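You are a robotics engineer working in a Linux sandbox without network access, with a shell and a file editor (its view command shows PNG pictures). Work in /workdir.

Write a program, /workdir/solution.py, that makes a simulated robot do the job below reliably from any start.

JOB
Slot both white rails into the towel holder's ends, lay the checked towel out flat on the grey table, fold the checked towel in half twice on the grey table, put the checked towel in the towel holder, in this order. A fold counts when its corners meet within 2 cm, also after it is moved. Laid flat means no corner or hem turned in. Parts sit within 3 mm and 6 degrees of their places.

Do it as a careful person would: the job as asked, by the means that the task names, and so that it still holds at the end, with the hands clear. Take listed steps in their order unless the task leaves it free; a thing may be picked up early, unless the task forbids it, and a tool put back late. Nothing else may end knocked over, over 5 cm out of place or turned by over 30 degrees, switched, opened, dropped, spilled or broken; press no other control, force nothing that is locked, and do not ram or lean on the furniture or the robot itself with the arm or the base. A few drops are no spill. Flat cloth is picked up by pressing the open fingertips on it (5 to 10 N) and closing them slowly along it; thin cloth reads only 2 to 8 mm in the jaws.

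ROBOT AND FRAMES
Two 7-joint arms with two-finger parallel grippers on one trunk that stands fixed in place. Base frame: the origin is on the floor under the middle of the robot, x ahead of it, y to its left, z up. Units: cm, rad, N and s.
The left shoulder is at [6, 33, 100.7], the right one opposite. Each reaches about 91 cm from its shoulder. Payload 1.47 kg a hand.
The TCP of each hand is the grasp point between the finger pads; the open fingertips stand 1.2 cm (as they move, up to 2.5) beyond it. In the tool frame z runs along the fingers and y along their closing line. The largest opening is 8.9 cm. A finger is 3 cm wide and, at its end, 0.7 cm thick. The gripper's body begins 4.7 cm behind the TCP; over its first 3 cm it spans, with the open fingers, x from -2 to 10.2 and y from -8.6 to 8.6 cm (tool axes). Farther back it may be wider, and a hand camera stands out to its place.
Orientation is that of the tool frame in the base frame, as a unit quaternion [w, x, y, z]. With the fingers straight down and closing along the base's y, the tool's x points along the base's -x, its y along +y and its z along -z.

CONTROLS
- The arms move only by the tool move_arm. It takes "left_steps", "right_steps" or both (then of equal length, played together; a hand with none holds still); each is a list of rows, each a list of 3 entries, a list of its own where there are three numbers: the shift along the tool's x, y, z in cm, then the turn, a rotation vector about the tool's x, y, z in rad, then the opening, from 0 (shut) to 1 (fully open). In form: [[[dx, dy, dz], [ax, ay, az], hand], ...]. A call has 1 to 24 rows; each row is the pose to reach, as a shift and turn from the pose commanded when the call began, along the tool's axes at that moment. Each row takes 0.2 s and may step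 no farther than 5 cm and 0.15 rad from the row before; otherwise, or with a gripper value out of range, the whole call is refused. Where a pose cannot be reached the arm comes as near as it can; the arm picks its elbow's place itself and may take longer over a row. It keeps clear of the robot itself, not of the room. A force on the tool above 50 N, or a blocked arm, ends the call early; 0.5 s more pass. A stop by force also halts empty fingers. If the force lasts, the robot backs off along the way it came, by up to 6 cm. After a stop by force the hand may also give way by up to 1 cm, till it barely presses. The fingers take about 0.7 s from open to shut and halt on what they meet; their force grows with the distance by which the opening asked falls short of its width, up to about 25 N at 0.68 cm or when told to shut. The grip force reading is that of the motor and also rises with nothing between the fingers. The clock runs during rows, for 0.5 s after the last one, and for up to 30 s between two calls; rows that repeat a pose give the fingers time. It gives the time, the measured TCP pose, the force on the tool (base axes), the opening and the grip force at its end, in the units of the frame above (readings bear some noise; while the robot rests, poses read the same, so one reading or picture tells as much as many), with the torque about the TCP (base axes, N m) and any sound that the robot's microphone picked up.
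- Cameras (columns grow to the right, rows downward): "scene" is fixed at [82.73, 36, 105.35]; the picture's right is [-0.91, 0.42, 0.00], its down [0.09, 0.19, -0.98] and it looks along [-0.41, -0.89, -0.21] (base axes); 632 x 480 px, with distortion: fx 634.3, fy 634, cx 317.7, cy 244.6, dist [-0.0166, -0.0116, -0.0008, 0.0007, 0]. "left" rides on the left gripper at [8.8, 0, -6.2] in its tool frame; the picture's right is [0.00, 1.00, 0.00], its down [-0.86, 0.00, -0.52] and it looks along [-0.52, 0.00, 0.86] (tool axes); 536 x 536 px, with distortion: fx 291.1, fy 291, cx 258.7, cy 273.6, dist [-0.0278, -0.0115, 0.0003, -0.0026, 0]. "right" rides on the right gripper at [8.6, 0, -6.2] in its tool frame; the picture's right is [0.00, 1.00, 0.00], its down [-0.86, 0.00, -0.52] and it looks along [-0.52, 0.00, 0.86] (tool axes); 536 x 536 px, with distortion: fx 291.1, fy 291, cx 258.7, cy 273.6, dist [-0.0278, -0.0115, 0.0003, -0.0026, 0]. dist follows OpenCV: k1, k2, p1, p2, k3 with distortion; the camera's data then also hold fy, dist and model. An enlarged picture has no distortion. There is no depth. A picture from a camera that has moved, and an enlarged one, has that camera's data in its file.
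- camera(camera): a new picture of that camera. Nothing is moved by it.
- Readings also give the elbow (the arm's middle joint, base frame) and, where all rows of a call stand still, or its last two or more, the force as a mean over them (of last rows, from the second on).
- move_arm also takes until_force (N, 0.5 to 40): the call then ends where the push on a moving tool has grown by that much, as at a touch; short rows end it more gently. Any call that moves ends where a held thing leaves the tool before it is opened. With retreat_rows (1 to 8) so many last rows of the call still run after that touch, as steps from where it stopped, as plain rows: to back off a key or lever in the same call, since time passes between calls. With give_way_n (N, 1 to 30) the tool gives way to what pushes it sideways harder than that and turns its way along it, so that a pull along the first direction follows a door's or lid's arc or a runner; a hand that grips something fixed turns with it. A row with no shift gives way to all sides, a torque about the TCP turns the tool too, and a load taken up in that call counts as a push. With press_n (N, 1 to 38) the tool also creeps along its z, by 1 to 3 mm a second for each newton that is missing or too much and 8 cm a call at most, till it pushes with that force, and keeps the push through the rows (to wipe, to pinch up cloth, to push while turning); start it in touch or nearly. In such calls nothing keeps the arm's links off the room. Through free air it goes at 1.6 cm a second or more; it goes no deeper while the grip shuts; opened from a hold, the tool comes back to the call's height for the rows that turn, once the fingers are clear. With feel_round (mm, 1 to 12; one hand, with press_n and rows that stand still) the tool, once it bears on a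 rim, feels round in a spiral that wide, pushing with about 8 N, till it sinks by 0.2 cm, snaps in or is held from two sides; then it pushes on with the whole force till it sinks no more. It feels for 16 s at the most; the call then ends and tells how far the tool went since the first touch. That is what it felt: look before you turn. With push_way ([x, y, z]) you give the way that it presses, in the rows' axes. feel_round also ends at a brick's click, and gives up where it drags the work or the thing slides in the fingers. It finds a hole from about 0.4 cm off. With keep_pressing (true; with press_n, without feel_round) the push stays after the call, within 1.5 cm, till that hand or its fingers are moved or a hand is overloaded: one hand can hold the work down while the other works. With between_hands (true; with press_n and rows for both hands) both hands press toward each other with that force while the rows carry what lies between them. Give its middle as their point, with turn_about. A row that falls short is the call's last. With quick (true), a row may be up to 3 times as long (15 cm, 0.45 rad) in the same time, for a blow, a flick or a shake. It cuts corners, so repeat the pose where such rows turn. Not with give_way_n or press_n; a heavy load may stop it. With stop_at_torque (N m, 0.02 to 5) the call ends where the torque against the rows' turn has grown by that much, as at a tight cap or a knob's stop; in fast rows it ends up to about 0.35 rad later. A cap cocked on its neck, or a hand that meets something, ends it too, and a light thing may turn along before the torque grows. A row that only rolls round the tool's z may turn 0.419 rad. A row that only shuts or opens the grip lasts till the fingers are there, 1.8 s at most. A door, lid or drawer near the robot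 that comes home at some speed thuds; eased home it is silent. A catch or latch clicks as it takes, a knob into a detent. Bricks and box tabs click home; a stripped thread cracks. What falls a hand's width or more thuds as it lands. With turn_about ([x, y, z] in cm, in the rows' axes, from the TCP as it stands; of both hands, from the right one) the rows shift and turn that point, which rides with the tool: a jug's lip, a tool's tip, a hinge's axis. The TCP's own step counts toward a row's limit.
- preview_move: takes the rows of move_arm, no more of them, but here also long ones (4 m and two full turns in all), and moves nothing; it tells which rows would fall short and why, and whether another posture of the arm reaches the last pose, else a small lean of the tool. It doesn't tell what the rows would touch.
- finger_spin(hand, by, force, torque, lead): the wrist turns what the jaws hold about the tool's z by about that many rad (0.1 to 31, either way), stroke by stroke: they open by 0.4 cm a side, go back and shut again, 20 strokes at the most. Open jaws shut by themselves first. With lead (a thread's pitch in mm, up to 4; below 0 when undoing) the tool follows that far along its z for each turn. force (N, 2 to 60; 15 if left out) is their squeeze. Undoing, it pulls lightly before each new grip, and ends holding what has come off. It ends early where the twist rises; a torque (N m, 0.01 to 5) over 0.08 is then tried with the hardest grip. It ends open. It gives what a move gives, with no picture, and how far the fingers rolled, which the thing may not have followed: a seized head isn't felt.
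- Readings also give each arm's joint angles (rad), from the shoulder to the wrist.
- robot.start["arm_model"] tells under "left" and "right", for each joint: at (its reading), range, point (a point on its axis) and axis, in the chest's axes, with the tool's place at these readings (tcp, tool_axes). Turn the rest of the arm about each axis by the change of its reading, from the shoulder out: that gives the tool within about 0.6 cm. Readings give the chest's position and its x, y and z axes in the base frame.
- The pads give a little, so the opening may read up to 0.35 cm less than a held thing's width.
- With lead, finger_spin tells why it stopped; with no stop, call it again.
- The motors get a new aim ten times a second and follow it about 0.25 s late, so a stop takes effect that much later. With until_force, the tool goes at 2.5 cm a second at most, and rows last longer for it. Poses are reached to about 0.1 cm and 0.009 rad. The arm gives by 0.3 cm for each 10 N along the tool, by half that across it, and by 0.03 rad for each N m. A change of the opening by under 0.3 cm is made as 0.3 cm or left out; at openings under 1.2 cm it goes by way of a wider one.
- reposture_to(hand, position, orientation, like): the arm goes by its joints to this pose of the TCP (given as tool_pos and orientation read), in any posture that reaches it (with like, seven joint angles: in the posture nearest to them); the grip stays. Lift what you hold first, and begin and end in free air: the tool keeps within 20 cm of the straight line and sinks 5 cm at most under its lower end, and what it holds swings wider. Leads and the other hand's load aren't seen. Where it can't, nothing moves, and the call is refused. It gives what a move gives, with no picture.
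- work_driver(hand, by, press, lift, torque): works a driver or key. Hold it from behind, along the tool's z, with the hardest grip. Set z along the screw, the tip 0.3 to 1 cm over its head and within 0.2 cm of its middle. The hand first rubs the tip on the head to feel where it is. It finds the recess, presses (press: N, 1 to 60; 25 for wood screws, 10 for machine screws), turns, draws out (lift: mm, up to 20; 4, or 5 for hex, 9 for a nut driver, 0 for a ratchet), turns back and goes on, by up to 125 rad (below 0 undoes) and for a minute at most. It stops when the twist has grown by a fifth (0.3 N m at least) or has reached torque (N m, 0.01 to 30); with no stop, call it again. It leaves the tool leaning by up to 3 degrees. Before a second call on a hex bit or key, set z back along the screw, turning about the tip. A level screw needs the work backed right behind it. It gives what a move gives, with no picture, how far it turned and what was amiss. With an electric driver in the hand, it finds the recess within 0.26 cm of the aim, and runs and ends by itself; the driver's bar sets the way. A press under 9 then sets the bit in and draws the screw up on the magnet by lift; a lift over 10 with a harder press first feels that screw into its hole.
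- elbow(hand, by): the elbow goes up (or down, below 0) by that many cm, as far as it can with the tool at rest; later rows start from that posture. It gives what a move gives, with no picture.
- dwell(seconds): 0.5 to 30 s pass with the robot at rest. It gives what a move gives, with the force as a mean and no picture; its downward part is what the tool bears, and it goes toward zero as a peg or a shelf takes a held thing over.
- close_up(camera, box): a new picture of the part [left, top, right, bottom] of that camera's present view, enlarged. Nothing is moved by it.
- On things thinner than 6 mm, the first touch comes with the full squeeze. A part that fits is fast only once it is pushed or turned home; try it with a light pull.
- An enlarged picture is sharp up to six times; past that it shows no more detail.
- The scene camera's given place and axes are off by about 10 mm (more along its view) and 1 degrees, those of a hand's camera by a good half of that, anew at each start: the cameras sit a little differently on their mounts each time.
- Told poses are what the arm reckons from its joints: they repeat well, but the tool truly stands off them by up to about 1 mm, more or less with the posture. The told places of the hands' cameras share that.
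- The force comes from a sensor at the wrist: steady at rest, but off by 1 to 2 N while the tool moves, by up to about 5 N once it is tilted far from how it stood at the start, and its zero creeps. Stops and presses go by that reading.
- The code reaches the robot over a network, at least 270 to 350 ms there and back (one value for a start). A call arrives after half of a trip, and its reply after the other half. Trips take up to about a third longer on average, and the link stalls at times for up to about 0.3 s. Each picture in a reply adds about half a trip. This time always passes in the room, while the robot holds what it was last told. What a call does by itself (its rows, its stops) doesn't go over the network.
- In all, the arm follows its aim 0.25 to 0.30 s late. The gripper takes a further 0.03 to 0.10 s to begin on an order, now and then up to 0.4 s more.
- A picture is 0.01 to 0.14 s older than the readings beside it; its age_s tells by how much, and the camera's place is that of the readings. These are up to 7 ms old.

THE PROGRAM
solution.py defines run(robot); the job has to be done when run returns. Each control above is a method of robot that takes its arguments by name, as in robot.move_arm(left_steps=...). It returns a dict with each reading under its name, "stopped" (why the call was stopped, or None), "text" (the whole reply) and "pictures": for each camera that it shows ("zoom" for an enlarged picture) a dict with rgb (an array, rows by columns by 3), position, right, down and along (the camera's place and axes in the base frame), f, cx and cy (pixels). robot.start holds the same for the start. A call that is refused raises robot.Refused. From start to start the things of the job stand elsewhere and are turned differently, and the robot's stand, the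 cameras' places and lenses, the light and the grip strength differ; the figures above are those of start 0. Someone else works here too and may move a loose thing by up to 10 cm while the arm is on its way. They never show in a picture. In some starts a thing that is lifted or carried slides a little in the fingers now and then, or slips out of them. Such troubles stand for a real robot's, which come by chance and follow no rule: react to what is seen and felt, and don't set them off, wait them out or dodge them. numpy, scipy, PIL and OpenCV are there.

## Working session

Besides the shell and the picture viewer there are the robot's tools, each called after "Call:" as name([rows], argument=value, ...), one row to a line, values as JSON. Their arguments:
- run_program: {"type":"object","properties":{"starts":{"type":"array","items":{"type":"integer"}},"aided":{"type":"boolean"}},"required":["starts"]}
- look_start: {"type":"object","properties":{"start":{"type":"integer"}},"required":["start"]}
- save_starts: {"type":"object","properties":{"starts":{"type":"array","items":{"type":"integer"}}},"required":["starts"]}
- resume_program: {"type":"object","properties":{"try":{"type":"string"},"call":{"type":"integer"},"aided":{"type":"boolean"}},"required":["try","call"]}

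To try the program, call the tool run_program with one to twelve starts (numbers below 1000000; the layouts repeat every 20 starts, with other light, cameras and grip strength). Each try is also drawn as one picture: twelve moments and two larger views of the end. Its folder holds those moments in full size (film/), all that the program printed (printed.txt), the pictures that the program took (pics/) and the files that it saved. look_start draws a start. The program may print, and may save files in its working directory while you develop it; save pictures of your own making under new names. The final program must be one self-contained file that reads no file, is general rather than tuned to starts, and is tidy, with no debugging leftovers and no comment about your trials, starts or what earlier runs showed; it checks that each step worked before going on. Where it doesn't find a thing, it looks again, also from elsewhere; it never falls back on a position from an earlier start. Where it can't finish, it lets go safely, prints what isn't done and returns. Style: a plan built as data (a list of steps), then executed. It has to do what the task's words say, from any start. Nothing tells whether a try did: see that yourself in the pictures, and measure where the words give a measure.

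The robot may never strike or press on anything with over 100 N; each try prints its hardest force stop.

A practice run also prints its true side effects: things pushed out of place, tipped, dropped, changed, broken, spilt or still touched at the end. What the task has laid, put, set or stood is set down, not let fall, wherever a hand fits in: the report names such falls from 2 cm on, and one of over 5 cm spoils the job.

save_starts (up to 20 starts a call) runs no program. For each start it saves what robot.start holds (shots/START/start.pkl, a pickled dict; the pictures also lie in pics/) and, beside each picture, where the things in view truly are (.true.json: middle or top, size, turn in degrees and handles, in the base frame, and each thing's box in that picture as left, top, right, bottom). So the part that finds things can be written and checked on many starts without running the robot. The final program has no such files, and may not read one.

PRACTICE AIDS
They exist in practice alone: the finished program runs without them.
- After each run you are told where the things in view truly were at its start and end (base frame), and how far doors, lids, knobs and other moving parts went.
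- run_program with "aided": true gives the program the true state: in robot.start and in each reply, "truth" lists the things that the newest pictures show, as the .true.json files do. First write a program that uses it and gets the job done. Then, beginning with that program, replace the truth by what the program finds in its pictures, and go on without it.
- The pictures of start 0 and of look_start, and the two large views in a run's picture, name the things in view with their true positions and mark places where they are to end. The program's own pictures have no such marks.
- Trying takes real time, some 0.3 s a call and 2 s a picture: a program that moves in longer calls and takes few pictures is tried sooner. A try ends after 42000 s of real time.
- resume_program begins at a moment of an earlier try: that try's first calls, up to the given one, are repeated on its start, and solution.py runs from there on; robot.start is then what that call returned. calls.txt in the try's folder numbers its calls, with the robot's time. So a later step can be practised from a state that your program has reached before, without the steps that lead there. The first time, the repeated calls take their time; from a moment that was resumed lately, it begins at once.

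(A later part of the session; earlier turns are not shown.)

```bash
cd /workdir; ls; ls dev src; wc -l src/*
```

```text
dev
pics
runs
shots
solution.py
src
start0
tmp
dev:
all.txt
base.py
build.sh
c4.py
cal4.py
e1.py
e10.py
e11.py
e12.py
e2.py
e3.py
e4.py
e5.py
e6.py
e7.py
e8.py
e9.py
ed.py
f1.py
f2.py
fl.py
g1.py
h1.py
h10.py
h11.py
h12.py
h13.py
h14.py
h15.py
h16.py
h17.py
h18.py
h19.py
h2.py
h20.py
h21.py
h22.py
h23.py
h3.py
h4.py
h5.py
h6.py
h7.py
h8.py
h9.py
k1.py
k2.py
kit.py
last.sh
lay.py
log.py
maps.py
mkstate.py
mock.py
mont.py
pic.sh
r1.py
s1.py
sc.py
short.py
show.sh
src_053
states.py
t1.py
t10.py
t11.py
t12.py
t13.py
t2.py
t20.py
t21.py
t22.py
t23.py
t24.py
t25.py
t26.py
t27.py
t3.py
t4.py
t5.py
t6.py
t7.py
t8.py
t9.py
tools.py
u1.py
u2.py
undef.py
var.py
which.py
zs.py

src:
00_head.py
10_arms.py
20_view.py
30_holder.py
40_rails.py
50_cloth.py
60_towel.py
70_folds.py
80_stow.py
90_plan.py
    76 src/00_head.py
   243 src/10_arms.py
   146 src/20_view.py
   288 src/30_holder.py
   299 src/40_rails.py
   247 src/50_cloth.py
   447 src/60_towel.py
   160 src/70_folds.py
   161 src/80_stow.py
    92 src/90_plan.py
  2159 total
```

```bash
cd /workdir; cat src/00_head.py src/10_arms.py src/90_plan.py
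```

```text
"""Slot two rails into a towel holder, spread a towel, fold it twice and lay it in the holder.

Lengths are in cm, angles in rad, forces in N; places are in the robot's base frame.
"""
import collections
import contextlib
import itertools
import math
from dataclasses import dataclass, replace
from functools import partial
from typing import Callable

import cv2
import numpy as np
from scipy import ndimage, optimize
from scipy.spatial.transform import Rotation

PI = math.pi
HANDS = ("left", "right")
TABLE_Z = 74.0


class Trouble(Exception):
    """A step did not go as planned."""


class Slipped(Trouble):
    """A hand has lost what it held."""


class Missed(Trouble):
    """The jaws have shut without what they were to take."""


class OutOfReach(Trouble):
    """An arm has stopped short of its pose."""


def unit(v):
    v = np.asarray(v, float)
    return v / np.linalg.norm(v)


def heading(angle):
    return np.array([math.cos(angle), math.sin(angle)])


def angle_of(v):
    return math.atan2(v[1], v[0])


def left_of(v):
    return np.array([-v[1], v[0]])


def at_height(xy, z):
    xy = np.asarray(xy, float)[..., :2]
    return np.concatenate([xy, np.full(xy.shape[:-1] + (1,), float(z))], axis=-1)


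def nearest_turn(angle, near, period=PI):
    """The angle, give or take whole periods, that lies closest to near."""
    return angle + period * round((near - angle) / period)


def excess(value, least, most):
    """How far a value lies outside a range."""
    return abs(value - np.clip(value, least, most))


def rectangle(centre, angle, length, width):
    along = heading(angle)
    signs = np.array([[1, 1], [-1, 1], [-1, -1], [1, -1]]) / 2
    return np.asarray(centre)[:2] + signs[:, :1] * length * along + signs[:, 1:] * width * left_of(along)


# ---------------------------------------------------------------- arms

SHOULDER = {"left": np.array([6.0, 33.0, 100.7]), "right": np.array([6.0, -33.0, 100.7])}
WRIST_BACK, WRIST_ASIDE, WRIST_RANGE = 24.68, 7.6, 63.8
FULL_GAP, FINGER_WIDTH, FINGER_THICKNESS = 8.89, 3.0, 0.7
ROWS_PER_CALL = 24
ROW_TURN = 0.135


def orientation(yaw, lean=(0.0, 0.0)):
    """Tool axes with the fingers down, turned by yaw and then leant toward the given (x, y).

    At yaw 0 the jaws close along y and the camera is on the robot's side.
    """
    tip = Rotation.from_rotvec([lean[1], -lean[0], 0.0])
    return (tip * Rotation.from_euler("z", yaw)).as_matrix() @ np.diag([-1.0, 1.0, -1.0])


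def outward(hand, pos):
    return unit(np.asarray(pos)[:2] - SHOULDER[hand][:2])


def easy_yaw(hand, pos):
    """The yaw in the middle of the wrist's range."""
    return angle_of(outward(hand, pos)) + PI


def closing_yaw(hand, pos, line):
    """The easier of the two yaws that close the jaws along this line."""
    return nearest_turn(angle_of(line) - PI / 2, easy_yaw(hand, pos))


def stretch(hand, pos, axes):
    """How far the wrist is from the shoulder in this pose."""
    span = np.asarray(pos) - WRIST_BACK * axes[:, 2] - SHOULDER[hand]
    along = span @ axes[:, 2]
    return math.hypot(along, math.sqrt(max(span @ span - along**2, 0.0)) - WRIST_ASIDE)


def lean_to_reach(hand, pos, lean=(0.0, 0.0), way=None, limit=WRIST_RANGE):
    """The given lean, with as little added along way (default: outward) as brings pos into reach."""
    out = outward(hand, pos)
    way = out if way is None else unit(way) * math.copysign(1.0, np.dot(way, out))
    lean = np.asarray(lean, float)
    amounts = np.arange(0.0, 1.8, 0.01)
    spans = []
    for amount in amounts:
        spans.append(stretch(hand, pos, orientation(0.0, lean + amount * way)))
        if spans[-1] <= limit:
            break
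    return lean + amounts[int(np.argmin(spans))] * way


def tip_length(gap):
    """How far the fingertips stand beyond the TCP at this opening."""
    return 2.5 - 0.0155 * gap**2


@dataclass
class Aim:
    """Where a hand is to go. A yaw or gap of None stays as it is."""
    pos: np.ndarray
    yaw: float = None
    gap: float = None
    lean: tuple = (0.0, 0.0)

    @classmethod
    def of(cls, pos, axes):
        fingers = axes[:, 2]
        sideways = np.linalg.norm(fingers[:2])
        lean = fingers[:2] * math.atan2(sideways, -fingers[2]) / max(sideways, 1e-9)
        turn = orientation(0.0, lean).T @ axes
        return cls(pos, -math.atan2(turn[1, 0], turn[0, 0]), None, lean)


def fingertips_at(hand, point, yaw, gap=None, lean=(0.0, 0.0)):
    """The pose that has the fingertips over this point, with their lowest edge at its height.

    Near the table the hand leans for reach across its closing line, so that both fingers stay level.
    """
    pos, length = np.asarray(point, float) + [0, 0, 2.5], tip_length(gap or 0.0)
    half_size = np.array([FINGER_WIDTH / 2, (gap or 0.0) / 2 + FINGER_THICKNESS])
    low = point[2] < TABLE_Z + 10 and abs(heading(yaw) @ outward(hand, pos)) > 0.5
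    for _ in range(3):
        full_lean = lean_to_reach(hand, pos, lean, heading(yaw) if low else None)
        axes = orientation(yaw, full_lean)
        pos = point - length * axes[:, 2] + [0, 0, half_size @ abs(axes[2, :2])]
    return Aim(pos, yaw, gap, full_lean)


PARKED = {"left": Aim(np.array([28.0, 38.0, 108.0]), PI, FULL_GAP),
          "right": Aim(np.array([21.0, -66.0, 108.0]), PI, FULL_GAP)}
PLAIN_POSTURE = {"left": [-0.2, 0.0, 0.0, 2.1, 0.0, 1.2, 0.0], "right": [-1.1, -0.2, 0.0, 2.1, 0.0, 1.2, 0.0]}
CLEAR_Z = 98.0


class Arms:
    """Moves the hands along straight legs and keeps their latest readings."""

    def __init__(self, robot):
        self.robot = robot
        self.readings = dict(robot.start)
        self.gap = {hand: self.width(hand) for hand in HANDS}
        self.holding = set()

    def call(self, control, **arguments):
        try:
            reply = getattr(self.robot, control)(**arguments)
        except self.robot.Refused as refusal:
            raise Trouble(f"{control} was refused: {refusal}") from refusal
        if control != "preview_move":
            self.readings.update(reply)
        return reply

    def pos(self, hand):
        return np.array(self.readings[hand + "_tool_pos"], float)

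    def axes(self, hand):
        w, x, y, z = self.readings[hand + "_orientation"]
        return Rotation.from_quat([x, y, z, w]).as_matrix()

    def width(self, hand):
        return self.readings[hand + "_gripper_width"]

    def force(self, hand):
        return np.array(self.readings[hand + "_wrist_force"], float)

    def here(self, hand):
        """The present pose as an Aim."""
        aim = Aim.of(self.pos(hand), self.axes(hand))
        roll = self.readings[hand + "_joint angles"][6] * (1 if hand == "left" else -1)
        return replace(aim, yaw=nearest_turn(aim.yaw, easy_yaw(hand, aim.pos) + roll, 2 * PI), gap=self.gap[hand])

    def _frames(self, legs, step):
        """Poses, one for each row, that lead through the legs; a leg maps hands to Aims."""
        last = {hand: self.here(hand) for leg in legs for hand in leg}
        frames = []
        for leg in legs:
            goal = dict(last)
            for hand, aim in leg.items():
                pos = np.asarray(aim.pos, float)
                yaw = last[hand].yaw if aim.yaw is None else nearest_turn(aim.yaw, easy_yaw(hand, pos), 2 * PI)
                goal[hand] = Aim(pos, yaw, last[hand].gap if aim.gap is None else aim.gap, lean_to_reach(hand, pos, aim.lean))
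            count = max(max(np.linalg.norm(goal[hand].pos - last[hand].pos) / step,
                            math.hypot(goal[hand].yaw - last[hand].yaw,
                                       np.linalg.norm(goal[hand].lean - last[hand].lean)) / ROW_TURN, 1)
                        for hand in goal)
            while True:
                part = [{hand: self._between(hand, last[hand], goal[hand], share) for hand in goal}
                        for share in np.linspace(0, 1, math.ceil(count) + 1)]
                turns = [Rotation.from_matrix(a[hand][1].T @ b[hand][1]).magnitude()
                         for a, b in zip(part, part[1:]) for hand in goal]
                if max(turns) <= ROW_TURN or count > 150:
                    break
                count *= 1.15
            frames += part[1:]
            last = goal
        return frames

    @staticmethod
    def _between(hand, start, end, share):
        pos = start.pos + share * (end.pos - start.pos)
        lean = lean_to_reach(hand, pos, start.lean + share * (end.lean - start.lean), limit=WRIST_RANGE + 0.7)
        return pos, orientation(start.yaw + share * (end.yaw - start.yaw), lean), end.gap

    def _rows(self, frames):
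        rows = {}
        for hand in frames[0]:
            pos, axes = self.pos(hand), self.axes(hand)
            rows[hand + "_steps"] = [
                [(axes.T @ (p - pos)).tolist(), Rotation.from_matrix(axes.T @ r).as_rotvec().tolist(),
                 float(np.clip(gap / FULL_GAP, 0, 1))] for p, r, gap in (frame[hand] for frame in frames)]
        return rows

    def _away(self, frame):
        """How far the hands are from a frame; a radian counts as 5 cm."""
        return max(math.dist(pos, self.pos(hand)) + 5 * Rotation.from_matrix(axes.T @ self.axes(hand)).magnitude()
                   for hand, (pos, axes, _) in frame.items())

    def play(self, frames, **options):
        """Runs the frames. True if they all ran, False if a touch that was asked for ended them.

        After a row that falls just short, the rest still run.
        """
        while frames:
            part, frames = frames[:ROWS_PER_CALL], frames[ROWS_PER_CALL:]
            reply = self.call("move_arm", **self._rows(part), **options)
            self.gap.update({hand: frame[2] for hand, frame in part[-1].items()})
            stopped, reached = reply["stopped"], min(range(len(part)), key=lambda k: self._away(part[k]))
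            if stopped and "left the tool" in stopped:
                if any(f"{hand} hand" in stopped for hand in self.holding):
                    raise Slipped(stopped)
                frames = part[reached:] + frames
            elif stopped and "until_force" in options and "limit" not in stopped:
                return False
            elif stopped:
                raise Trouble(stopped)
            elif "out of reach" in reply["text"]:
                log("SHORT", reply["t"], reached, len(part), self._away(part[reached]), [line for line in reply["text"].splitlines() if "out of reach" in line], [reply[hand + "_joint angles"] for hand in part[0]])
                if self._away(part[reached]) > 1.8:
                    raise OutOfReach(next(line for line in reply["text"].splitlines() if "out of reach" in line))
                frames = part[reached + 1:] + frames
        return True

    def go(self, *legs, step=4.5, rest=0, **options):
        """Moves through the legs, at most step a row, then rests for so many rows."""
        frames = self._frames(legs, step)
        return self.play(frames + frames[-1:] * rest, **options)

    def step_through(self, legs, **options):
        """Moves through the legs with one row for each."""
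        self.play([{hand: (aim.pos, orientation(aim.yaw, aim.lean), aim.gap) for hand, aim in leg.items()} for leg in legs], **options)

    def can_go(self, *legs):
        frames = self._frames(legs, 4.5)
        keep = np.unique(np.linspace(0, len(frames) - 1, ROWS_PER_CALL).round().astype(int))
        return "every row is in reach" in self.call("preview_move", **self._rows([frames[i] for i in keep]))

    def shifted(self, hand, shift, gap=None):
        """The Aim that moves a hand by a shift without turning it."""
        return Aim(self.pos(hand) + shift, None, gap, self.here(hand).lean)

    def is_parked(self, hand):
        joints = np.subtract(self.readings[hand + "_joint angles"], PLAIN_POSTURE[hand])
        return math.dist(self.pos(hand), PARKED[hand].pos) < 2 and abs(joints[:6]).max() < 1.0

    def park(self, hands=HANDS):
        """Lifts these hands and takes them aside. An arm that has got twisted goes back to its plain posture."""
        hands = [hand for hand in hands if not self.is_parked(hand)]
        if hands:
            with contextlib.suppress(OutOfReach):
                self.go({hand: self.shifted(hand, [0, 0, max(0.0, CLEAR_Z - self.pos(hand)[2])]) for hand in hands},
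                        {hand: PARKED[hand] for hand in hands})
        for hand in itertools.filterfalse(self.is_parked, hands):
            log("REPOSTURE", hand, self.readings["t"], self.pos(hand), self.readings[hand + "_joint angles"])
            x, y, z, w = Rotation.from_matrix(orientation(PARKED[hand].yaw)).as_quat()
            self.call("reposture_to", hand=hand, position=PARKED[hand].pos.tolist(), orientation=[w, x, y, z], like=PLAIN_POSTURE[hand])
            log("   ->", self.readings["t"], self.pos(hand), self.readings[hand + "_joint angles"])

    def fingertips(self, hand):
        return self.pos(hand) + tip_length(self.width(hand)) * self.axes(hand)[:, 2]


# ---------------------------------------------------------------- the plan

PATIENCE = 2400.0


@dataclass
class Step:
    """act raises Trouble unless it has worked. The hands are then freed, and the work goes back to a named step.

    Where back_to names several, they take turns from one failure to the next.
    """
    name: str
    act: Callable
    free_hands: Callable
    back_to: list
    tries: int = 8


def clear_away(arms):
    """Opens both hands and takes them away from the work."""
    arms.holding.clear()
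    arms.go({hand: arms.shifted(hand, 0, FULL_GAP) for hand in HANDS})
    arms.park()


def make_plan(arms):
    eye = Eye(arms)
    work, spreader = HolderWork(arms, eye), Spreader(arms, eye)
    folder = Folder(arms, spreader)
    stower = Stower(arms, folder, work)
    clear, put_down = partial(clear_away, arms), spreader.put_down
    log(keep(arms, eye, work, spreader, folder, stower))
    aside, rails, survey = "take the hands aside", "find the rails", "find room on the table"
    hang, flat, stowed = "take the towel by a corner", "lay the towel flat", "see that it lies folded in the holder"
    half, quarter = "see that the first fold meets", "see that the second fold meets"
    return [
        Step(aside, arms.park, clear, [aside]),
        Step("calibrate the camera", work.calibrate, clear, [aside]),
        Step(rails, work.inspect, clear, [rails]),
        Step("slot the first rail", partial(work.fill, 1), clear, [rails]),
        Step("slot the second rail", partial(work.fill, 2), clear, [rails]),
        Step(survey, lambda: spreader.survey(work.holder), clear, [survey]),
        Step(hang, spreader.take_corner, put_down, [hang]),
        Step("take the opposite corner", spreader.take_diagonal, put_down, [hang], 12),
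        Step("take it by a hem", spreader.take_hem, put_down, [hang], 12),
        Step("lay it down by that hem", spreader.lay_back, put_down, [hang]),
        Step(flat, spreader.lay_flat, put_down, [hang]),
        Step("pinch its middle", folder.pinch_single, put_down, [flat]),
        Step("fold it in half", partial(folder.fold, FIRST_FOLD), put_down, [hang]),
        Step(half, partial(folder.check, HALF), clear, [flat]),
        Step("pinch its new middle", folder.pinch_double, put_down, [half, flat], 12),
        Step("fold it in half again", partial(folder.fold, SECOND_FOLD), put_down, [hang]),
        Step("look at the holder again", stower.confirm_holder, clear, [rails]),
        Step(quarter, partial(folder.check, QUARTER), clear, [hang]),
        Step("slide the folded towel up to the holder", stower.line_up, clear, [quarter]),
        Step("gather its closed edge", stower.scoop, clear, [quarter]),
        Step("draw it into the holder", stower.tow, put_down, [quarter]),
        Step(stowed, stower.check, clear, [hang]),
        Step("take the hands clear", clear, clear, [stowed]),
    ]


def execute(plan, arms):
    """Works through the plan; gives the steps that are left undone."""
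    names, failures, index = [step.name for step in plan], collections.Counter(), 0
    while index < len(plan):
        step = plan[index]
        try:
            log(begin(step))
            step.act()
            index += 1
        except Trouble as trouble:
            print(f"Could not {step.name}: {trouble}.")
            log("TROUBLE", repr(trouble))
            with contextlib.suppress(Trouble):
                step.free_hands()
            index = names.index(step.back_to[failures[step.name] % len(step.back_to)])
            failures[step.name] += 1
            if failures[step.name] == step.tries or arms.readings["t"] > PATIENCE:
                break
    return plan[index:]


def run(robot):
    arms = Arms(robot)
    undone = execute(make_plan(arms), arms)
    if undone:
        with contextlib.suppress(Trouble):
            clear_away(arms)
        print("Not done: " + "; ".join(step.name for step in undone) + ".")
    else:
        print("The rails are slotted, and the folded towel is in the holder.")
```

```bash
cd /workdir; cat src/60_towel.py
```

```text
# ---------------------------------------------------------------- spreading the towel

SIDE = {"left": 1, "right": -1}
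PRESS = 7.0
PINCH_GAP, PINCH_DEPTH, PINCH_INSET = 4.3, 4.1, 1.7
CORNER_DEPTH = {"left": 3.3, "right": PINCH_DEPTH}
HOVER_Z = TABLE_Z + 9
CORNER_DROP, HEM_DROP = 52.0, 47.0
CLOSEST_LOW, CLOSEST_HIGH, UPRIGHT_REACH = 22.0, 13.0, 70.5
EASY_TWIST, SWING_ROWS, DRAG_HALF = 1.7, 6, 14.0
ONE_LAYER, ONE_FOLD, MANY_LAYERS = 0.09, 0.17, 0.65
CAMERAS_INWARD = {"left": PI / 2, "right": 3 * PI / 2}
Needs = collections.namedtuple("Needs", "turns zones spans")
LANE = Needs((-0.05, 0.55), (("anything", 5, (24, 24, 17, 17)), ("low things", 6, (24, 24, 17, 17)), ("tall things", 2, (9, 28, 19, 19))),
             ((SHOULDER["left"], (22, 12), 46, 74), (SHOULDER["right"], (22, -12), 46, 74)))


class TowelHands:
    """The ways in which the hands take cloth up and let it go. turns holds each hand's yaw against the way ahead."""

    def __init__(self, arms):
        self.arms = arms
        self.turns = dict.fromkeys(HANDS, PI)

    def pair(self, spot, half, height, lean=0.0, gap=0.0):
        """Both hands side by side across a spot, their fingertips so high over the table.

        They lean ahead alike: by the given angle, or as far as the reach of either needs.
        """
        points, way = {hand: at_height(spot.at(0, SIDE[hand] * half), TABLE_Z + height) for hand in HANDS}, heading(spot.angle)
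        needed = max(lean_to_reach(hand, points[hand] + [0, 0, 2.5], way=way) @ way for hand in HANDS)
        return {hand: fingertips_at(hand, points[hand], spot.angle + self.turns[hand], gap, max(lean, min(needed, 0.8)) * way)
                for hand in HANDS}

    def work_jaws(self, hands, gaps, **options):
        """Takes the jaws through these openings; opening jaws keep their tips at one height."""
        start = {hand: (self.arms.pos(hand), self.arms.axes(hand)) for hand in hands}
        self.arms.play([{hand: (pos + axes[:, 2] * max(tip_length(gaps[0]) - tip_length(gap), 0), axes, gap)
                         for hand, (pos, axes) in start.items()} for gap in gaps], **options)

    def descend(self, leg, ground=TABLE_Z):
        """Lowers the hands to the cloth; they stop where they meet something."""
        if not self.arms.go(leg, step=1.2, until_force=8) and max(self.arms.fingertips(hand)[2] for hand in leg) > ground + 3:
            self.raise_hands(leg)
            raise Missed("the fingers met something on their way to the towel")

    def pinch(self, places, gap, least=ONE_FOLD, most=math.inf, ground=TABLE_Z):
        """Presses the open fingertips on the cloth and closes them along it. places maps hands to a point and a yaw."""
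        def over(z):
            return {hand: fingertips_at(hand, at_height(point, z), yaw, gap) for hand, (point, yaw) in places.items()}

        arms = self.arms
        arms.go(over(HOVER_Z), rest=1)
        self.descend(over(TABLE_Z + 0.4), ground)
        self.work_jaws(places, [gap, *np.linspace(gap, 1.4, 6), 0.0], press_n=PRESS)
        log("pinch", [(hand, arms.fingertips(hand), arms.width(hand), arms.force(hand)[2], arms.here(hand).lean) for hand in places])
        if any(excess(arms.width(hand), least, most) for hand in places):
            self.unpinch(places, gap, HOVER_Z)
            raise Missed("a pinch caught too little cloth or too much")
        arms.holding |= set(places)

    def unpinch(self, hands, gap, z=HOVER_Z + 6):
        """Opens the jaws while they press, which draws the pinched ridge flat again, and lifts the hands."""
        self.arms.holding -= set(hands)
        self.work_jaws(hands, [0.0] * 3 + [*np.linspace(1.4, gap, 7), gap], press_n=PRESS)
        self.raise_hands(hands, z)

    def move(self, *legs, **options):
        """Moves with cloth in the jaws, and makes sure that it is still there."""
        whole_way = self.arms.go(*legs, **options)
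        log("  moved", self.arms.readings["t"], [(hand, self.arms.fingertips(hand), self.arms.width(hand)) for hand in sorted(self.arms.holding)])
        if any(self.arms.width(hand) < 0.07 for hand in self.arms.holding):
            raise Slipped("the towel has left the jaws")
        return whole_way

    def release(self, hands):
        self.arms.holding -= set(hands)
        self.arms.go({hand: self.arms.shifted(hand, 0, PINCH_GAP) for hand in hands})
        self.raise_hands(hands)

    def raise_hands(self, hands, z=HOVER_Z + 6):
        arms = self.arms
        arms.go({hand: arms.shifted(hand, np.array([0, 0, max(0.0, z - arms.fingertips(hand)[2])])) for hand in hands})

    def swing(self, stroke):
        """Swings the hanging towel by this stroke and back at its own pace, so that corners caught in its folds fall out."""
        start = {hand: (self.arms.pos(hand), self.arms.axes(hand)) for hand in self.arms.holding}
        self.arms.play([{hand: (pos + at_height(stroke * (1 - math.cos(phase)) / 2, 0), axes, 0.0) for hand, (pos, axes) in start.items()}
                        for phase in np.arange(1, 3 * SWING_ROWS + 1) * 2 * PI / SWING_ROWS], quick=True)
        self.arms.call("dwell", seconds=1.0)


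class Spreader(TowelHands):
    """Finds the towel, opens it out and lays it flat."""

    def __init__(self, arms, eye):
        super().__init__(arms)
        self.eye = eye
        self.holder = self.table = self.lane = self.where = self.cloth = self.half = None
        self.strung_out = False

    def survey(self, holder):
        """Finds the towel and the free part of the table, and chooses the lane in which it is to lie."""
        middle = np.array([52.0, holder.centre[1] + 40])
        views = [self.eye.look(middle + [0, aside], 55) for aside in (-10, 14)]
        self.holder, self.table = holder, Table(views, middle, holder)
        self.lane = next(self.table.spots(*LANE))
        self.where = self.lane.centre

    def follow(self, holder):
        """Surveys the table afresh if the holder has been moved."""
        if np.linalg.norm(holder.to_world(BOX_CORNERS * HOLDER_SIZE)[:, None] - self.holder.to_world(BOX_CORNERS * HOLDER_SIZE), axis=2).min(1).max() > 1.5:
            self.survey(holder)

    def observe(self, distance=46, z=CLOTH_Z):
        """The whole towel as seen from above; it is looked for all round where it was last."""
        self.arms.park(["left"])
        others = [self.lane.centre, self.holder.centre[:2], self.lane.at(-10, 25), self.lane.at(20), self.lane.at(-20)]
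        for _ in range(8):
            try:
                view = self.eye.look(self.where, distance)
                cloth = Cloth(view, self.where, z)
                dump("cloth", (view, self.where))
            except Trouble:
                if not others:
                    raise
                self.where, distance = others.pop(0), 55
                continue
            self.where = cloth.centre
            if cloth.whole:
                self.cloth = cloth
                log("cloth", cloth.centre, cloth.area, [round(c.flaw, 1) for c in cloth.corners()[:4]])
                return cloth
            distance = min(distance + 5, 58)
        raise Trouble("the towel could not be brought into view")

    def glance(self, point, height):
        """The towel near a point, seen from the right while the left hand holds it."""
        self.arms.go({"right": fingertips_at("right", at_height(point + [0, -2], TABLE_Z + height), PI / 2, FULL_GAP)}, rest=1)
        view = self.eye.snap()
        dump("cloth", (view, point))
        truth()
        return Cloth(view, point)

    def corner_grips(self, hand, corner, extra):
        """The ways to pinch a corner, each a cost, a point, a yaw and the turn that then points the cloth at the other hand.

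        The jaws close along an edge, as the weave runs.
        """
        lane, lead, other = self.lane, corner.inward, self.arms.here(HANDS[hand == "left"])
        if hand == "right":
            lead = max([lead, *corner.edges], key=lambda way: way @ (self.arms.fingertips("left")[:2] - corner.tip))
        for (along, across), half_turns in itertools.product((corner.edges, corner.edges[::-1]), (0, 1)):
            point = corner.tip + (CORNER_DEPTH[hand] + extra / 2) * along + (PINCH_INSET + extra) * across
            yaw = nearest_turn(angle_of(along) - PI / 2 + half_turns * PI, easy_yaw(hand, point), 2 * PI)
            aim = fingertips_at(hand, at_height(point, TABLE_Z), yaw, PINCH_GAP)
            tight = 1 - self.table.room(Spot(point, yaw).border(10.5, 4, 7.5, 7.5), "tall things").min()
            far = stretch(hand, aim.pos, orientation(yaw, aim.lean)) - WRIST_RANGE
            crowded = 12 - math.dist(point - LENS[0] * heading(yaw), other.pos[:2] - LENS[0] * heading(other.yaw))
            easy = easy_yaw(hand, lane.at(-8, SIDE[hand] * 14))
            wanted = nearest_turn(yaw + lane.angle - SIDE[hand] * PI / 2 - angle_of(lead), easy if hand == "left" else yaw, 2 * PI)
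            held = np.clip(wanted, easy - EASY_TWIST, easy + EASY_TWIST)
            yield (0.15 * (yaw - easy_yaw(hand, point))**2 + 12 * abs(aim.lean @ along) +
                   1.5 * aim.lean @ aim.lean + max(tight, 0) + max(far, 0) + max(crowded, 0) / 3 + max(2 - self.table.room(point), 0) +
                   abs(wanted - held) + 0.3 * abs(along @ lead)), point, yaw, held - lane.angle

    def pinch_corner(self, hand, find_corners, complaint):
        """Pinches the handiest corner that is found. After a miss it looks again, tries another way and asks less of the grip."""
        tried = []
        for extra, least, most in ((0.0, ONE_FOLD, MANY_LAYERS), (0.0, ONE_LAYER, MANY_LAYERS), (1.2, ONE_LAYER, math.inf)):
            ways = [(2 * corner.flaw + cost + sum(4 * math.cos(yaw - old_yaw)**2 + 1 for old, old_yaw in tried if math.dist(old, point) < 7),
                     point, yaw, turn)
                    for corner in find_corners() for cost, point, yaw, turn in self.corner_grips(hand, corner, extra)]
            if not ways:
                raise Trouble(complaint)
            cost, point, yaw, self.turns[hand] = min(ways, key=lambda way: way[0])
            log("grip", hand, cost, point, yaw, self.turns[hand])
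            with contextlib.suppress(Missed, OutOfReach):
                return self.pinch({hand: (point, yaw)}, PINCH_GAP, least, most)
            self.raise_hands([hand])
            tried.append((point, yaw))
        raise Trouble("the towel's corner cannot be pinched")

    def tips(self, hand, point, height):
        return {hand: fingertips_at(hand, at_height(point, TABLE_Z + height), self.lane.angle + self.turns[hand], 0.0)}

    def abreast(self, ahead, half, height):
        return self.pair(self.lane.moved(ahead), half, height)

    def distances(self, spot, half):
        """How far the hands would be from their shoulders, on either side of a spot."""
        return [np.linalg.norm(spot.at(0, SIDE[hand] * half) - SHOULDER[hand][:2]) for hand in HANDS]

    def nearest(self, ahead, half, least):
        """The place along the lane, no nearer than ahead, that keeps both hands so far from their shoulders."""
        while min(self.distances(self.lane.moved(ahead), half)) < least:
            ahead += 1
        return ahead

    def fetch(self, cloth):
        """Brings a towel that has fallen in or by the holder back to the lane."""
        arms = self.arms
        points, depth = cloth.chart.points[cloth.mask], ndimage.distance_transform_edt(cloth.mask)[cloth.mask]
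        to_rim = abs((abs(self.holder.to_local(at_height(points, TABLE_Z))[:, :2]) - HOLDER_SIZE[:2] / 2).max(1))
        point = points[np.argmax(np.minimum(depth * cloth.chart.cell, 4) + np.minimum(to_rim, 8))]
        self.pinch({"right": (point, closing_yaw("right", point, heading(self.holder.angle)))}, 6.0, ground=RIM_Z)
        self.turns["right"] = PI
        self.move({"right": arms.shifted("right", np.array([0, 0, 45]))}, self.tips("right", self.lane.at(-5, -5), 48), step=3)
        self.put_down()

    def heap_corners(self):
        """The corners of the towel as it lies. If it has been strung out, the end that hung lowest is a true one."""
        cloth = self.observe()
        if (abs(self.holder.to_local(at_height(cloth.centre, TABLE_Z))[:2]) < HOLDER_SIZE[:2] / 2 + 6).all():
            self.fetch(cloth)
            cloth = self.observe()
        self.arms.park(["right"])
        corners, tail = cloth.corners(), cloth.tip_toward(-heading(self.lane.angle))
        return corners + [replace(tail, flaw=min(tail.flaw, 0.4) if self.strung_out else 9.0)]

    def take_corner(self):
        self.pinch_corner("left", self.heap_corners, "no corner of the towel is in sight")
        self.strung_out = False

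    def swing_by_corner(self, hand):
        middle = self.lane.at(-6)
        stroke = 24 * SIDE[hand] * left_of(outward(hand, middle))
        self.move({hand: self.arms.shifted(hand, np.array([0, 0, 12]))}, self.tips(hand, middle - stroke / 2, CORNER_DROP + 5), step=3, rest=1)
        self.swing(stroke)

    def take_diagonal(self):
        """Hangs the towel from the left hand, brushes its lowest corner along the table and takes that with the right."""
        line = Spot(self.lane.at(-9, -3), self.lane.angle + 1.1).moved(26)
        self.swing_by_corner("left")
        self.move(self.tips("left", line.at(-39), CORNER_DROP + 4), step=2.5, rest=3)
        self.move(self.tips("left", line.at(-37), CORNER_DROP), self.tips("left", line.at(-21), CORNER_DROP - 6),
                  self.tips("left", line.centre, 28), step=2.5)

        def tail():
            corner = self.glance(line.at(-28), 22).tip_toward(-heading(line.angle))
            log("tail", corner.tip, corner.flaw, np.linalg.norm(corner.tip - line.centre))
            return [corner] if corner.flaw < TRUE_CORNER or math.dist(corner.tip, line.centre) > 22 else []

        self.pinch_corner("right", tail, "the towel does not hang from a corner")
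        if math.dist(self.arms.fingertips("right")[:2], line.centre) < 18:
            self.release(["left"])
            self.move({"right": self.arms.shifted("right", np.array([0, 0, 18]))}, step=3)
            raise Trouble("the left hand had no true corner")

    def tauten(self, spot):
        """Draws the hands apart till the cloth between them pulls; gives half of a span that is just short of that."""
        self.move({"right": self.arms.shifted("right", np.array([0, 0, 8]))}, self.pair(spot, 11.3, 32), step=3)
        self.move(self.pair(spot, 26, 32), step=0.5, until_force=4)
        span = np.linalg.norm(self.arms.fingertips("left") - self.arms.fingertips("right"))
        log("taut", span, self.arms.force("left"), self.arms.force("right"))
        return span / 2 - 0.5

    def lay_flaps(self, spot):
        """Lays the two corners that hang between the hands on the table, and frees the right hand."""
        line = spot.moved(0, self.half - 24.5)
        self.move(self.pair(line.moved(9), self.half, 30), step=2, rest=3)
        self.move(*[self.pair(line.moved(ahead), self.half, height) for ahead, height in ((7, 27), (-3, 22), (-14, 11))], step=2.5)
        with contextlib.suppress(OutOfReach):
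            self.move({**self.tips("left", spot.at(-13, 24), 11), **self.tips("right", spot.at(-15, -11), 2)}, step=2.5)
        self.release(["right"])

    def take_hem(self):
        """Stretches the diagonal, and then trades the right hand's corner for the one next to the left hand's."""
        spot = self.lane.moved(self.nearest(-21, 11, CLOSEST_LOW) + 15)

        def next_corner():
            corners = self.glance(spot.at(4, 3), 30).corners()
            log("flaps", [(np.round(spot.locate(c.tip), 1), c.flaw) for c in corners[:5]])
            return [corner for corner in corners if corner.flaw < 2.3 and np.linalg.norm(corner.tip - spot.at(2, 9)) < 9]

        self.half = self.tauten(spot)
        if self.half > TOWEL_WIDTH / 2:
            self.lay_flaps(spot)
            self.pinch_corner("right", next_corner, "no corner lies next to the held one")
            self.half = self.tauten(spot)
        if self.half > TOWEL_WIDTH / 2:
            raise Trouble("the corners in hand do not end one hem")

    def hang(self):
        """Lifts the towel clear by both hands and swings it out."""
        self.move(self.abreast(self.nearest(-24, self.half, CLOSEST_LOW) + 14, self.half, HEM_DROP + 1), step=3, rest=1)
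        self.swing(-14 * heading(self.lane.angle))

    def lay_back(self):
        """Lays the towel down toward the robot, so that its free hem lies open; the rest piles up at the lane's near end."""
        half, lane = self.half, self.lane
        self.hang()
        start = self.farthest(half, 73)
        run = min(start - 17 - self.nearest(-26, half, CLOSEST_LOW), 36)
        path = [(start - 3, 43.5), (start - 17, 38), (start - 17 - run, 38 - run), (start - 17 - run + min(36 - run, 6), 2)]
        self.move(self.abreast(start, half, HEM_DROP - 1), step=2.5, rest=3)
        self.move(*[self.abreast(ahead, half, height) for ahead, height in path], step=2.5)
        self.release(HANDS)
        self.where = lane.at(start - 15 - run / 2)

    def drag(self, spot, half, distance):
        """Presses the closed fingertips on the cloth beside a spot, and draws it so far ahead."""
        def over(ahead, height, wider=0):
            return self.pair(spot.moved(ahead), half + wider, height)

        self.turns = dict(CAMERAS_INWARD)
        self.arms.go(over(-5, 20, 3), over(0, 7), rest=1)
        self.descend(over(0, 0.4))
        self.arms.step_through([over(ahead, 0.1) for ahead in [0, 0, *np.linspace(0, distance, min(8 + round(abs(distance)), 22))]], press_n=PRESS)
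        log("dragged", [(hand, self.arms.fingertips(hand), self.arms.force(hand), self.arms.here(hand).lean) for hand in HANDS])
        self.raise_hands(HANDS)
        self.where = self.where + distance * heading(spot.angle)

    def farthest(self, half, reach):
        """The last place along the lane that keeps both hands within this reach of their shoulders."""
        return max(ahead for ahead in range(-20, 27) if max(self.distances(self.lane.moved(ahead), half)) < reach)

    def lay_away(self, aside):
        """Lays the towel down away from the robot, and undoes the pinches by opening the jaws while they press.

        aside is how far the middle between the hands lies to the left of the towel's.
        """
        def at(ahead, height, lean=0.0):
            return self.pair(self.lane.moved(ahead, aside), self.half, height, lean)

        start = self.nearest(-33, self.half, CLOSEST_HIGH)
        end = min(self.farthest(self.half, UPRIGHT_REACH - 2), max(start + 47, 15))
        self.move(at(start, 45), step=2, rest=3)
        self.move(at(start + 2, 42), at(start + 14, 36.5), at(end - 2, 3, 0.45), step=2.5)
        self.move(at(end, 0.5, 0.45), at(end, 0.4), step=0.8)
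        truth('scene')
        self.unpinch(HANDS, PINCH_GAP + 0.5)
        self.where = self.lane.at(end - 19)

    def inset(self, cloth, hem, hand):
        """How far from the towel's side a hand pinches the hem: farther in if that corner is turned in or lies by something."""
        corner = hem.moved(0, SIDE[hand] * TOWEL_WIDTH / 2)
        for inset in PINCH_INSET + np.array([0, 2.7, 4.7])[int(cloth.gap_to(corner.centre) > 1.2):]:
            if self.table.room(corner.moved(-PINCH_DEPTH, -SIDE[hand] * inset).border(4, 4, 1.5, 1.5), "low things").min() > 0.9:
                break
        return inset

    def relay(self, cloth):
        """Takes the towel by its far hem and lays it out. A hem beyond the upright hands' reach is only drawn nearer."""
        hem = cloth.hem_toward(heading(self.lane.angle))
        if hem is None:
            raise Trouble("the towel's far hem does not lie open")
        insets = {hand: self.inset(cloth, hem, hand) for hand in HANDS}
        aside = (insets["right"] - insets["left"]) / 2
        spot = hem.moved(-PINCH_DEPTH, aside)
        self.half, self.turns = (TOWEL_WIDTH - sum(insets.values())) / 2, dict(CAMERAS_INWARD)
        beyond = max(self.distances(spot, self.half)) - UPRIGHT_REACH
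        log("relay", hem.centre, hem.angle, insets, beyond)
        if beyond > 0:
            self.drag(hem.moved(-15), DRAG_HALF - 1.5, -1.1 * beyond - 3)
            raise Missed("the hem was out of reach")
        self.arms.go(self.pair(spot.moved(-5), self.half + 2, 20, gap=PINCH_GAP))
        self.pinch({hand: (spot.at(0, SIDE[hand] * self.half), spot.angle + self.turns[hand]) for hand in HANDS}, PINCH_GAP)
        self.half -= 0.2
        self.move(self.pair(spot.moved(-5), self.half, 12), step=3)
        self.hang()
        self.lay_away(aside)

    def far_hem(self, cloth):
        """The middle of the laid towel's far hem, facing outward, and how far a part of that hem lags behind."""
        right, left = sorted(sorted(cloth.quadrangle()[0], key=lambda corner: self.lane.locate(corner)[0])[2:],
                             key=lambda corner: self.lane.locate(corner)[1])
        hem = Spot((left + right) / 2, angle_of(left - right) - PI / 2)
        right, *between, left = (cloth.outline[np.argsort(np.linalg.norm(cloth.outline - hem.at(0, aside), axis=1))[:20]].mean(0)
                                 for aside in np.linspace(-DRAG_HALF, DRAG_HALF, 9))
        hem = Spot((left + right) / 2, angle_of(left - right) - PI / 2)
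        if math.cos(hem.angle - self.lane.angle) < 0.9:
            raise Missed("the towel lies askew")
        log("far hem", hem.centre, hem.angle, np.linalg.norm(left - right), [hem.locate(point)[0] for point in between])
        return hem, -min(hem.locate(point)[0] for point in between)

    def smooth(self, cloth):
        """Draws the towel straight, and to the middle of the lane, by the very edge of its far hem."""
        hem = self.far_hem(cloth)[0]
        slack = TOWEL_LENGTH - side_lengths(cloth.quadrangle()[0])[::2].min()
        short = TOWEL_LENGTH / 2 - self.lane.locate(hem.centre)[0]
        log("smooth", slack, short)
        self.drag(hem.moved(-0.8), DRAG_HALF, np.clip(max(short, slack + 2), 3, 16))

    def uncurl(self, cloth):
        """If a part of the far hem stands up, draws the towel back, so that it falls over outward."""
        hem, lag = self.far_hem(cloth)
        if lag > 0.55:
            self.drag(hem.moved(-15), DRAG_HALF - 1.5, -4.5)
        else:
            self.smooth(cloth)

    @staticmethod
    def is_flat(cloth):
        corners, stray = cloth.quadrangle()
        log("flat?", side_lengths(corners), stray, [cloth.gap_to(corner) for corner in corners], corners.ravel())
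        return (stray < 0.75 and max(cloth.gap_to(corner) for corner in corners) < 1.1 and
                (abs(side_lengths(corners) - [TOWEL_LENGTH + 0.15, TOWEL_WIDTH] * 2) < [0.65, 0.9] * 2).all())

    def lay_flat(self):
        """Lays the towel down and smooths it, again and again, till it is seen to be flat."""
        remedies = []
        for _ in range(11):
            cloth = self.observe()
            truth()
            if self.is_flat(cloth):
                return
            remedies = remedies or [self.relay, self.uncurl, self.smooth, self.smooth]
            try:
                remedies.pop(0)(cloth)
            except (Missed, Slipped) as trouble:
                log("remedy failed", repr(trouble))
                remedies.clear()
                self.put_down()
        raise Trouble("the towel does not come to lie flat")

    def string_out(self, hand):
        """Lays the towel that hangs from this hand along the lane, so that its lowest end lies open."""
        start = self.nearest(-27, 0, CLOSEST_LOW)
        end = max(ahead for ahead in range(-20, 21) if np.linalg.norm(self.lane.at(ahead) - SHOULDER[hand][:2]) < 82)
        self.swing_by_corner(hand)
        self.move(self.tips(hand, self.lane.at(start), CORNER_DROP + 4), step=2.5, rest=3)
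        self.move(*[self.tips(hand, self.lane.at(ahead), height)
                    for ahead, height in ((start + 2, CORNER_DROP), (start + 18, CORNER_DROP - 7), (end, 2.5))], step=2.5)
        self.strung_out = True

    def put_down(self):
        """Frees the hands. If one still holds the towel, it first sets it down in the lane."""
        arms = self.arms
        keepers = [hand for hand in HANDS if hand in arms.holding and arms.width(hand) > 0.07][:1]
        arms.holding = set(keepers)
        others = [hand for hand in HANDS if hand not in keepers]
        self.release(others)
        arms.park(others)
        self.where, self.turns = self.lane.centre, dict.fromkeys(HANDS, PI)
        for hand in keepers:
            tips = arms.fingertips(hand)
            way = np.linspace(tips[:2], self.lane.centre, 20)
            spot = way[np.argmax(np.minimum(self.table.room(way, "tall things") - 13, self.table.room(way) - 3).clip(None, 0))]
            with contextlib.suppress(Slipped):
                if tips[2] < TABLE_Z + 15:
                    self.move(self.tips(hand, spot, 12), self.tips(hand, spot, 2.5), step=2)
                else:
                    self.string_out(hand)
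            self.release([hand])
        arms.park(keepers)
```

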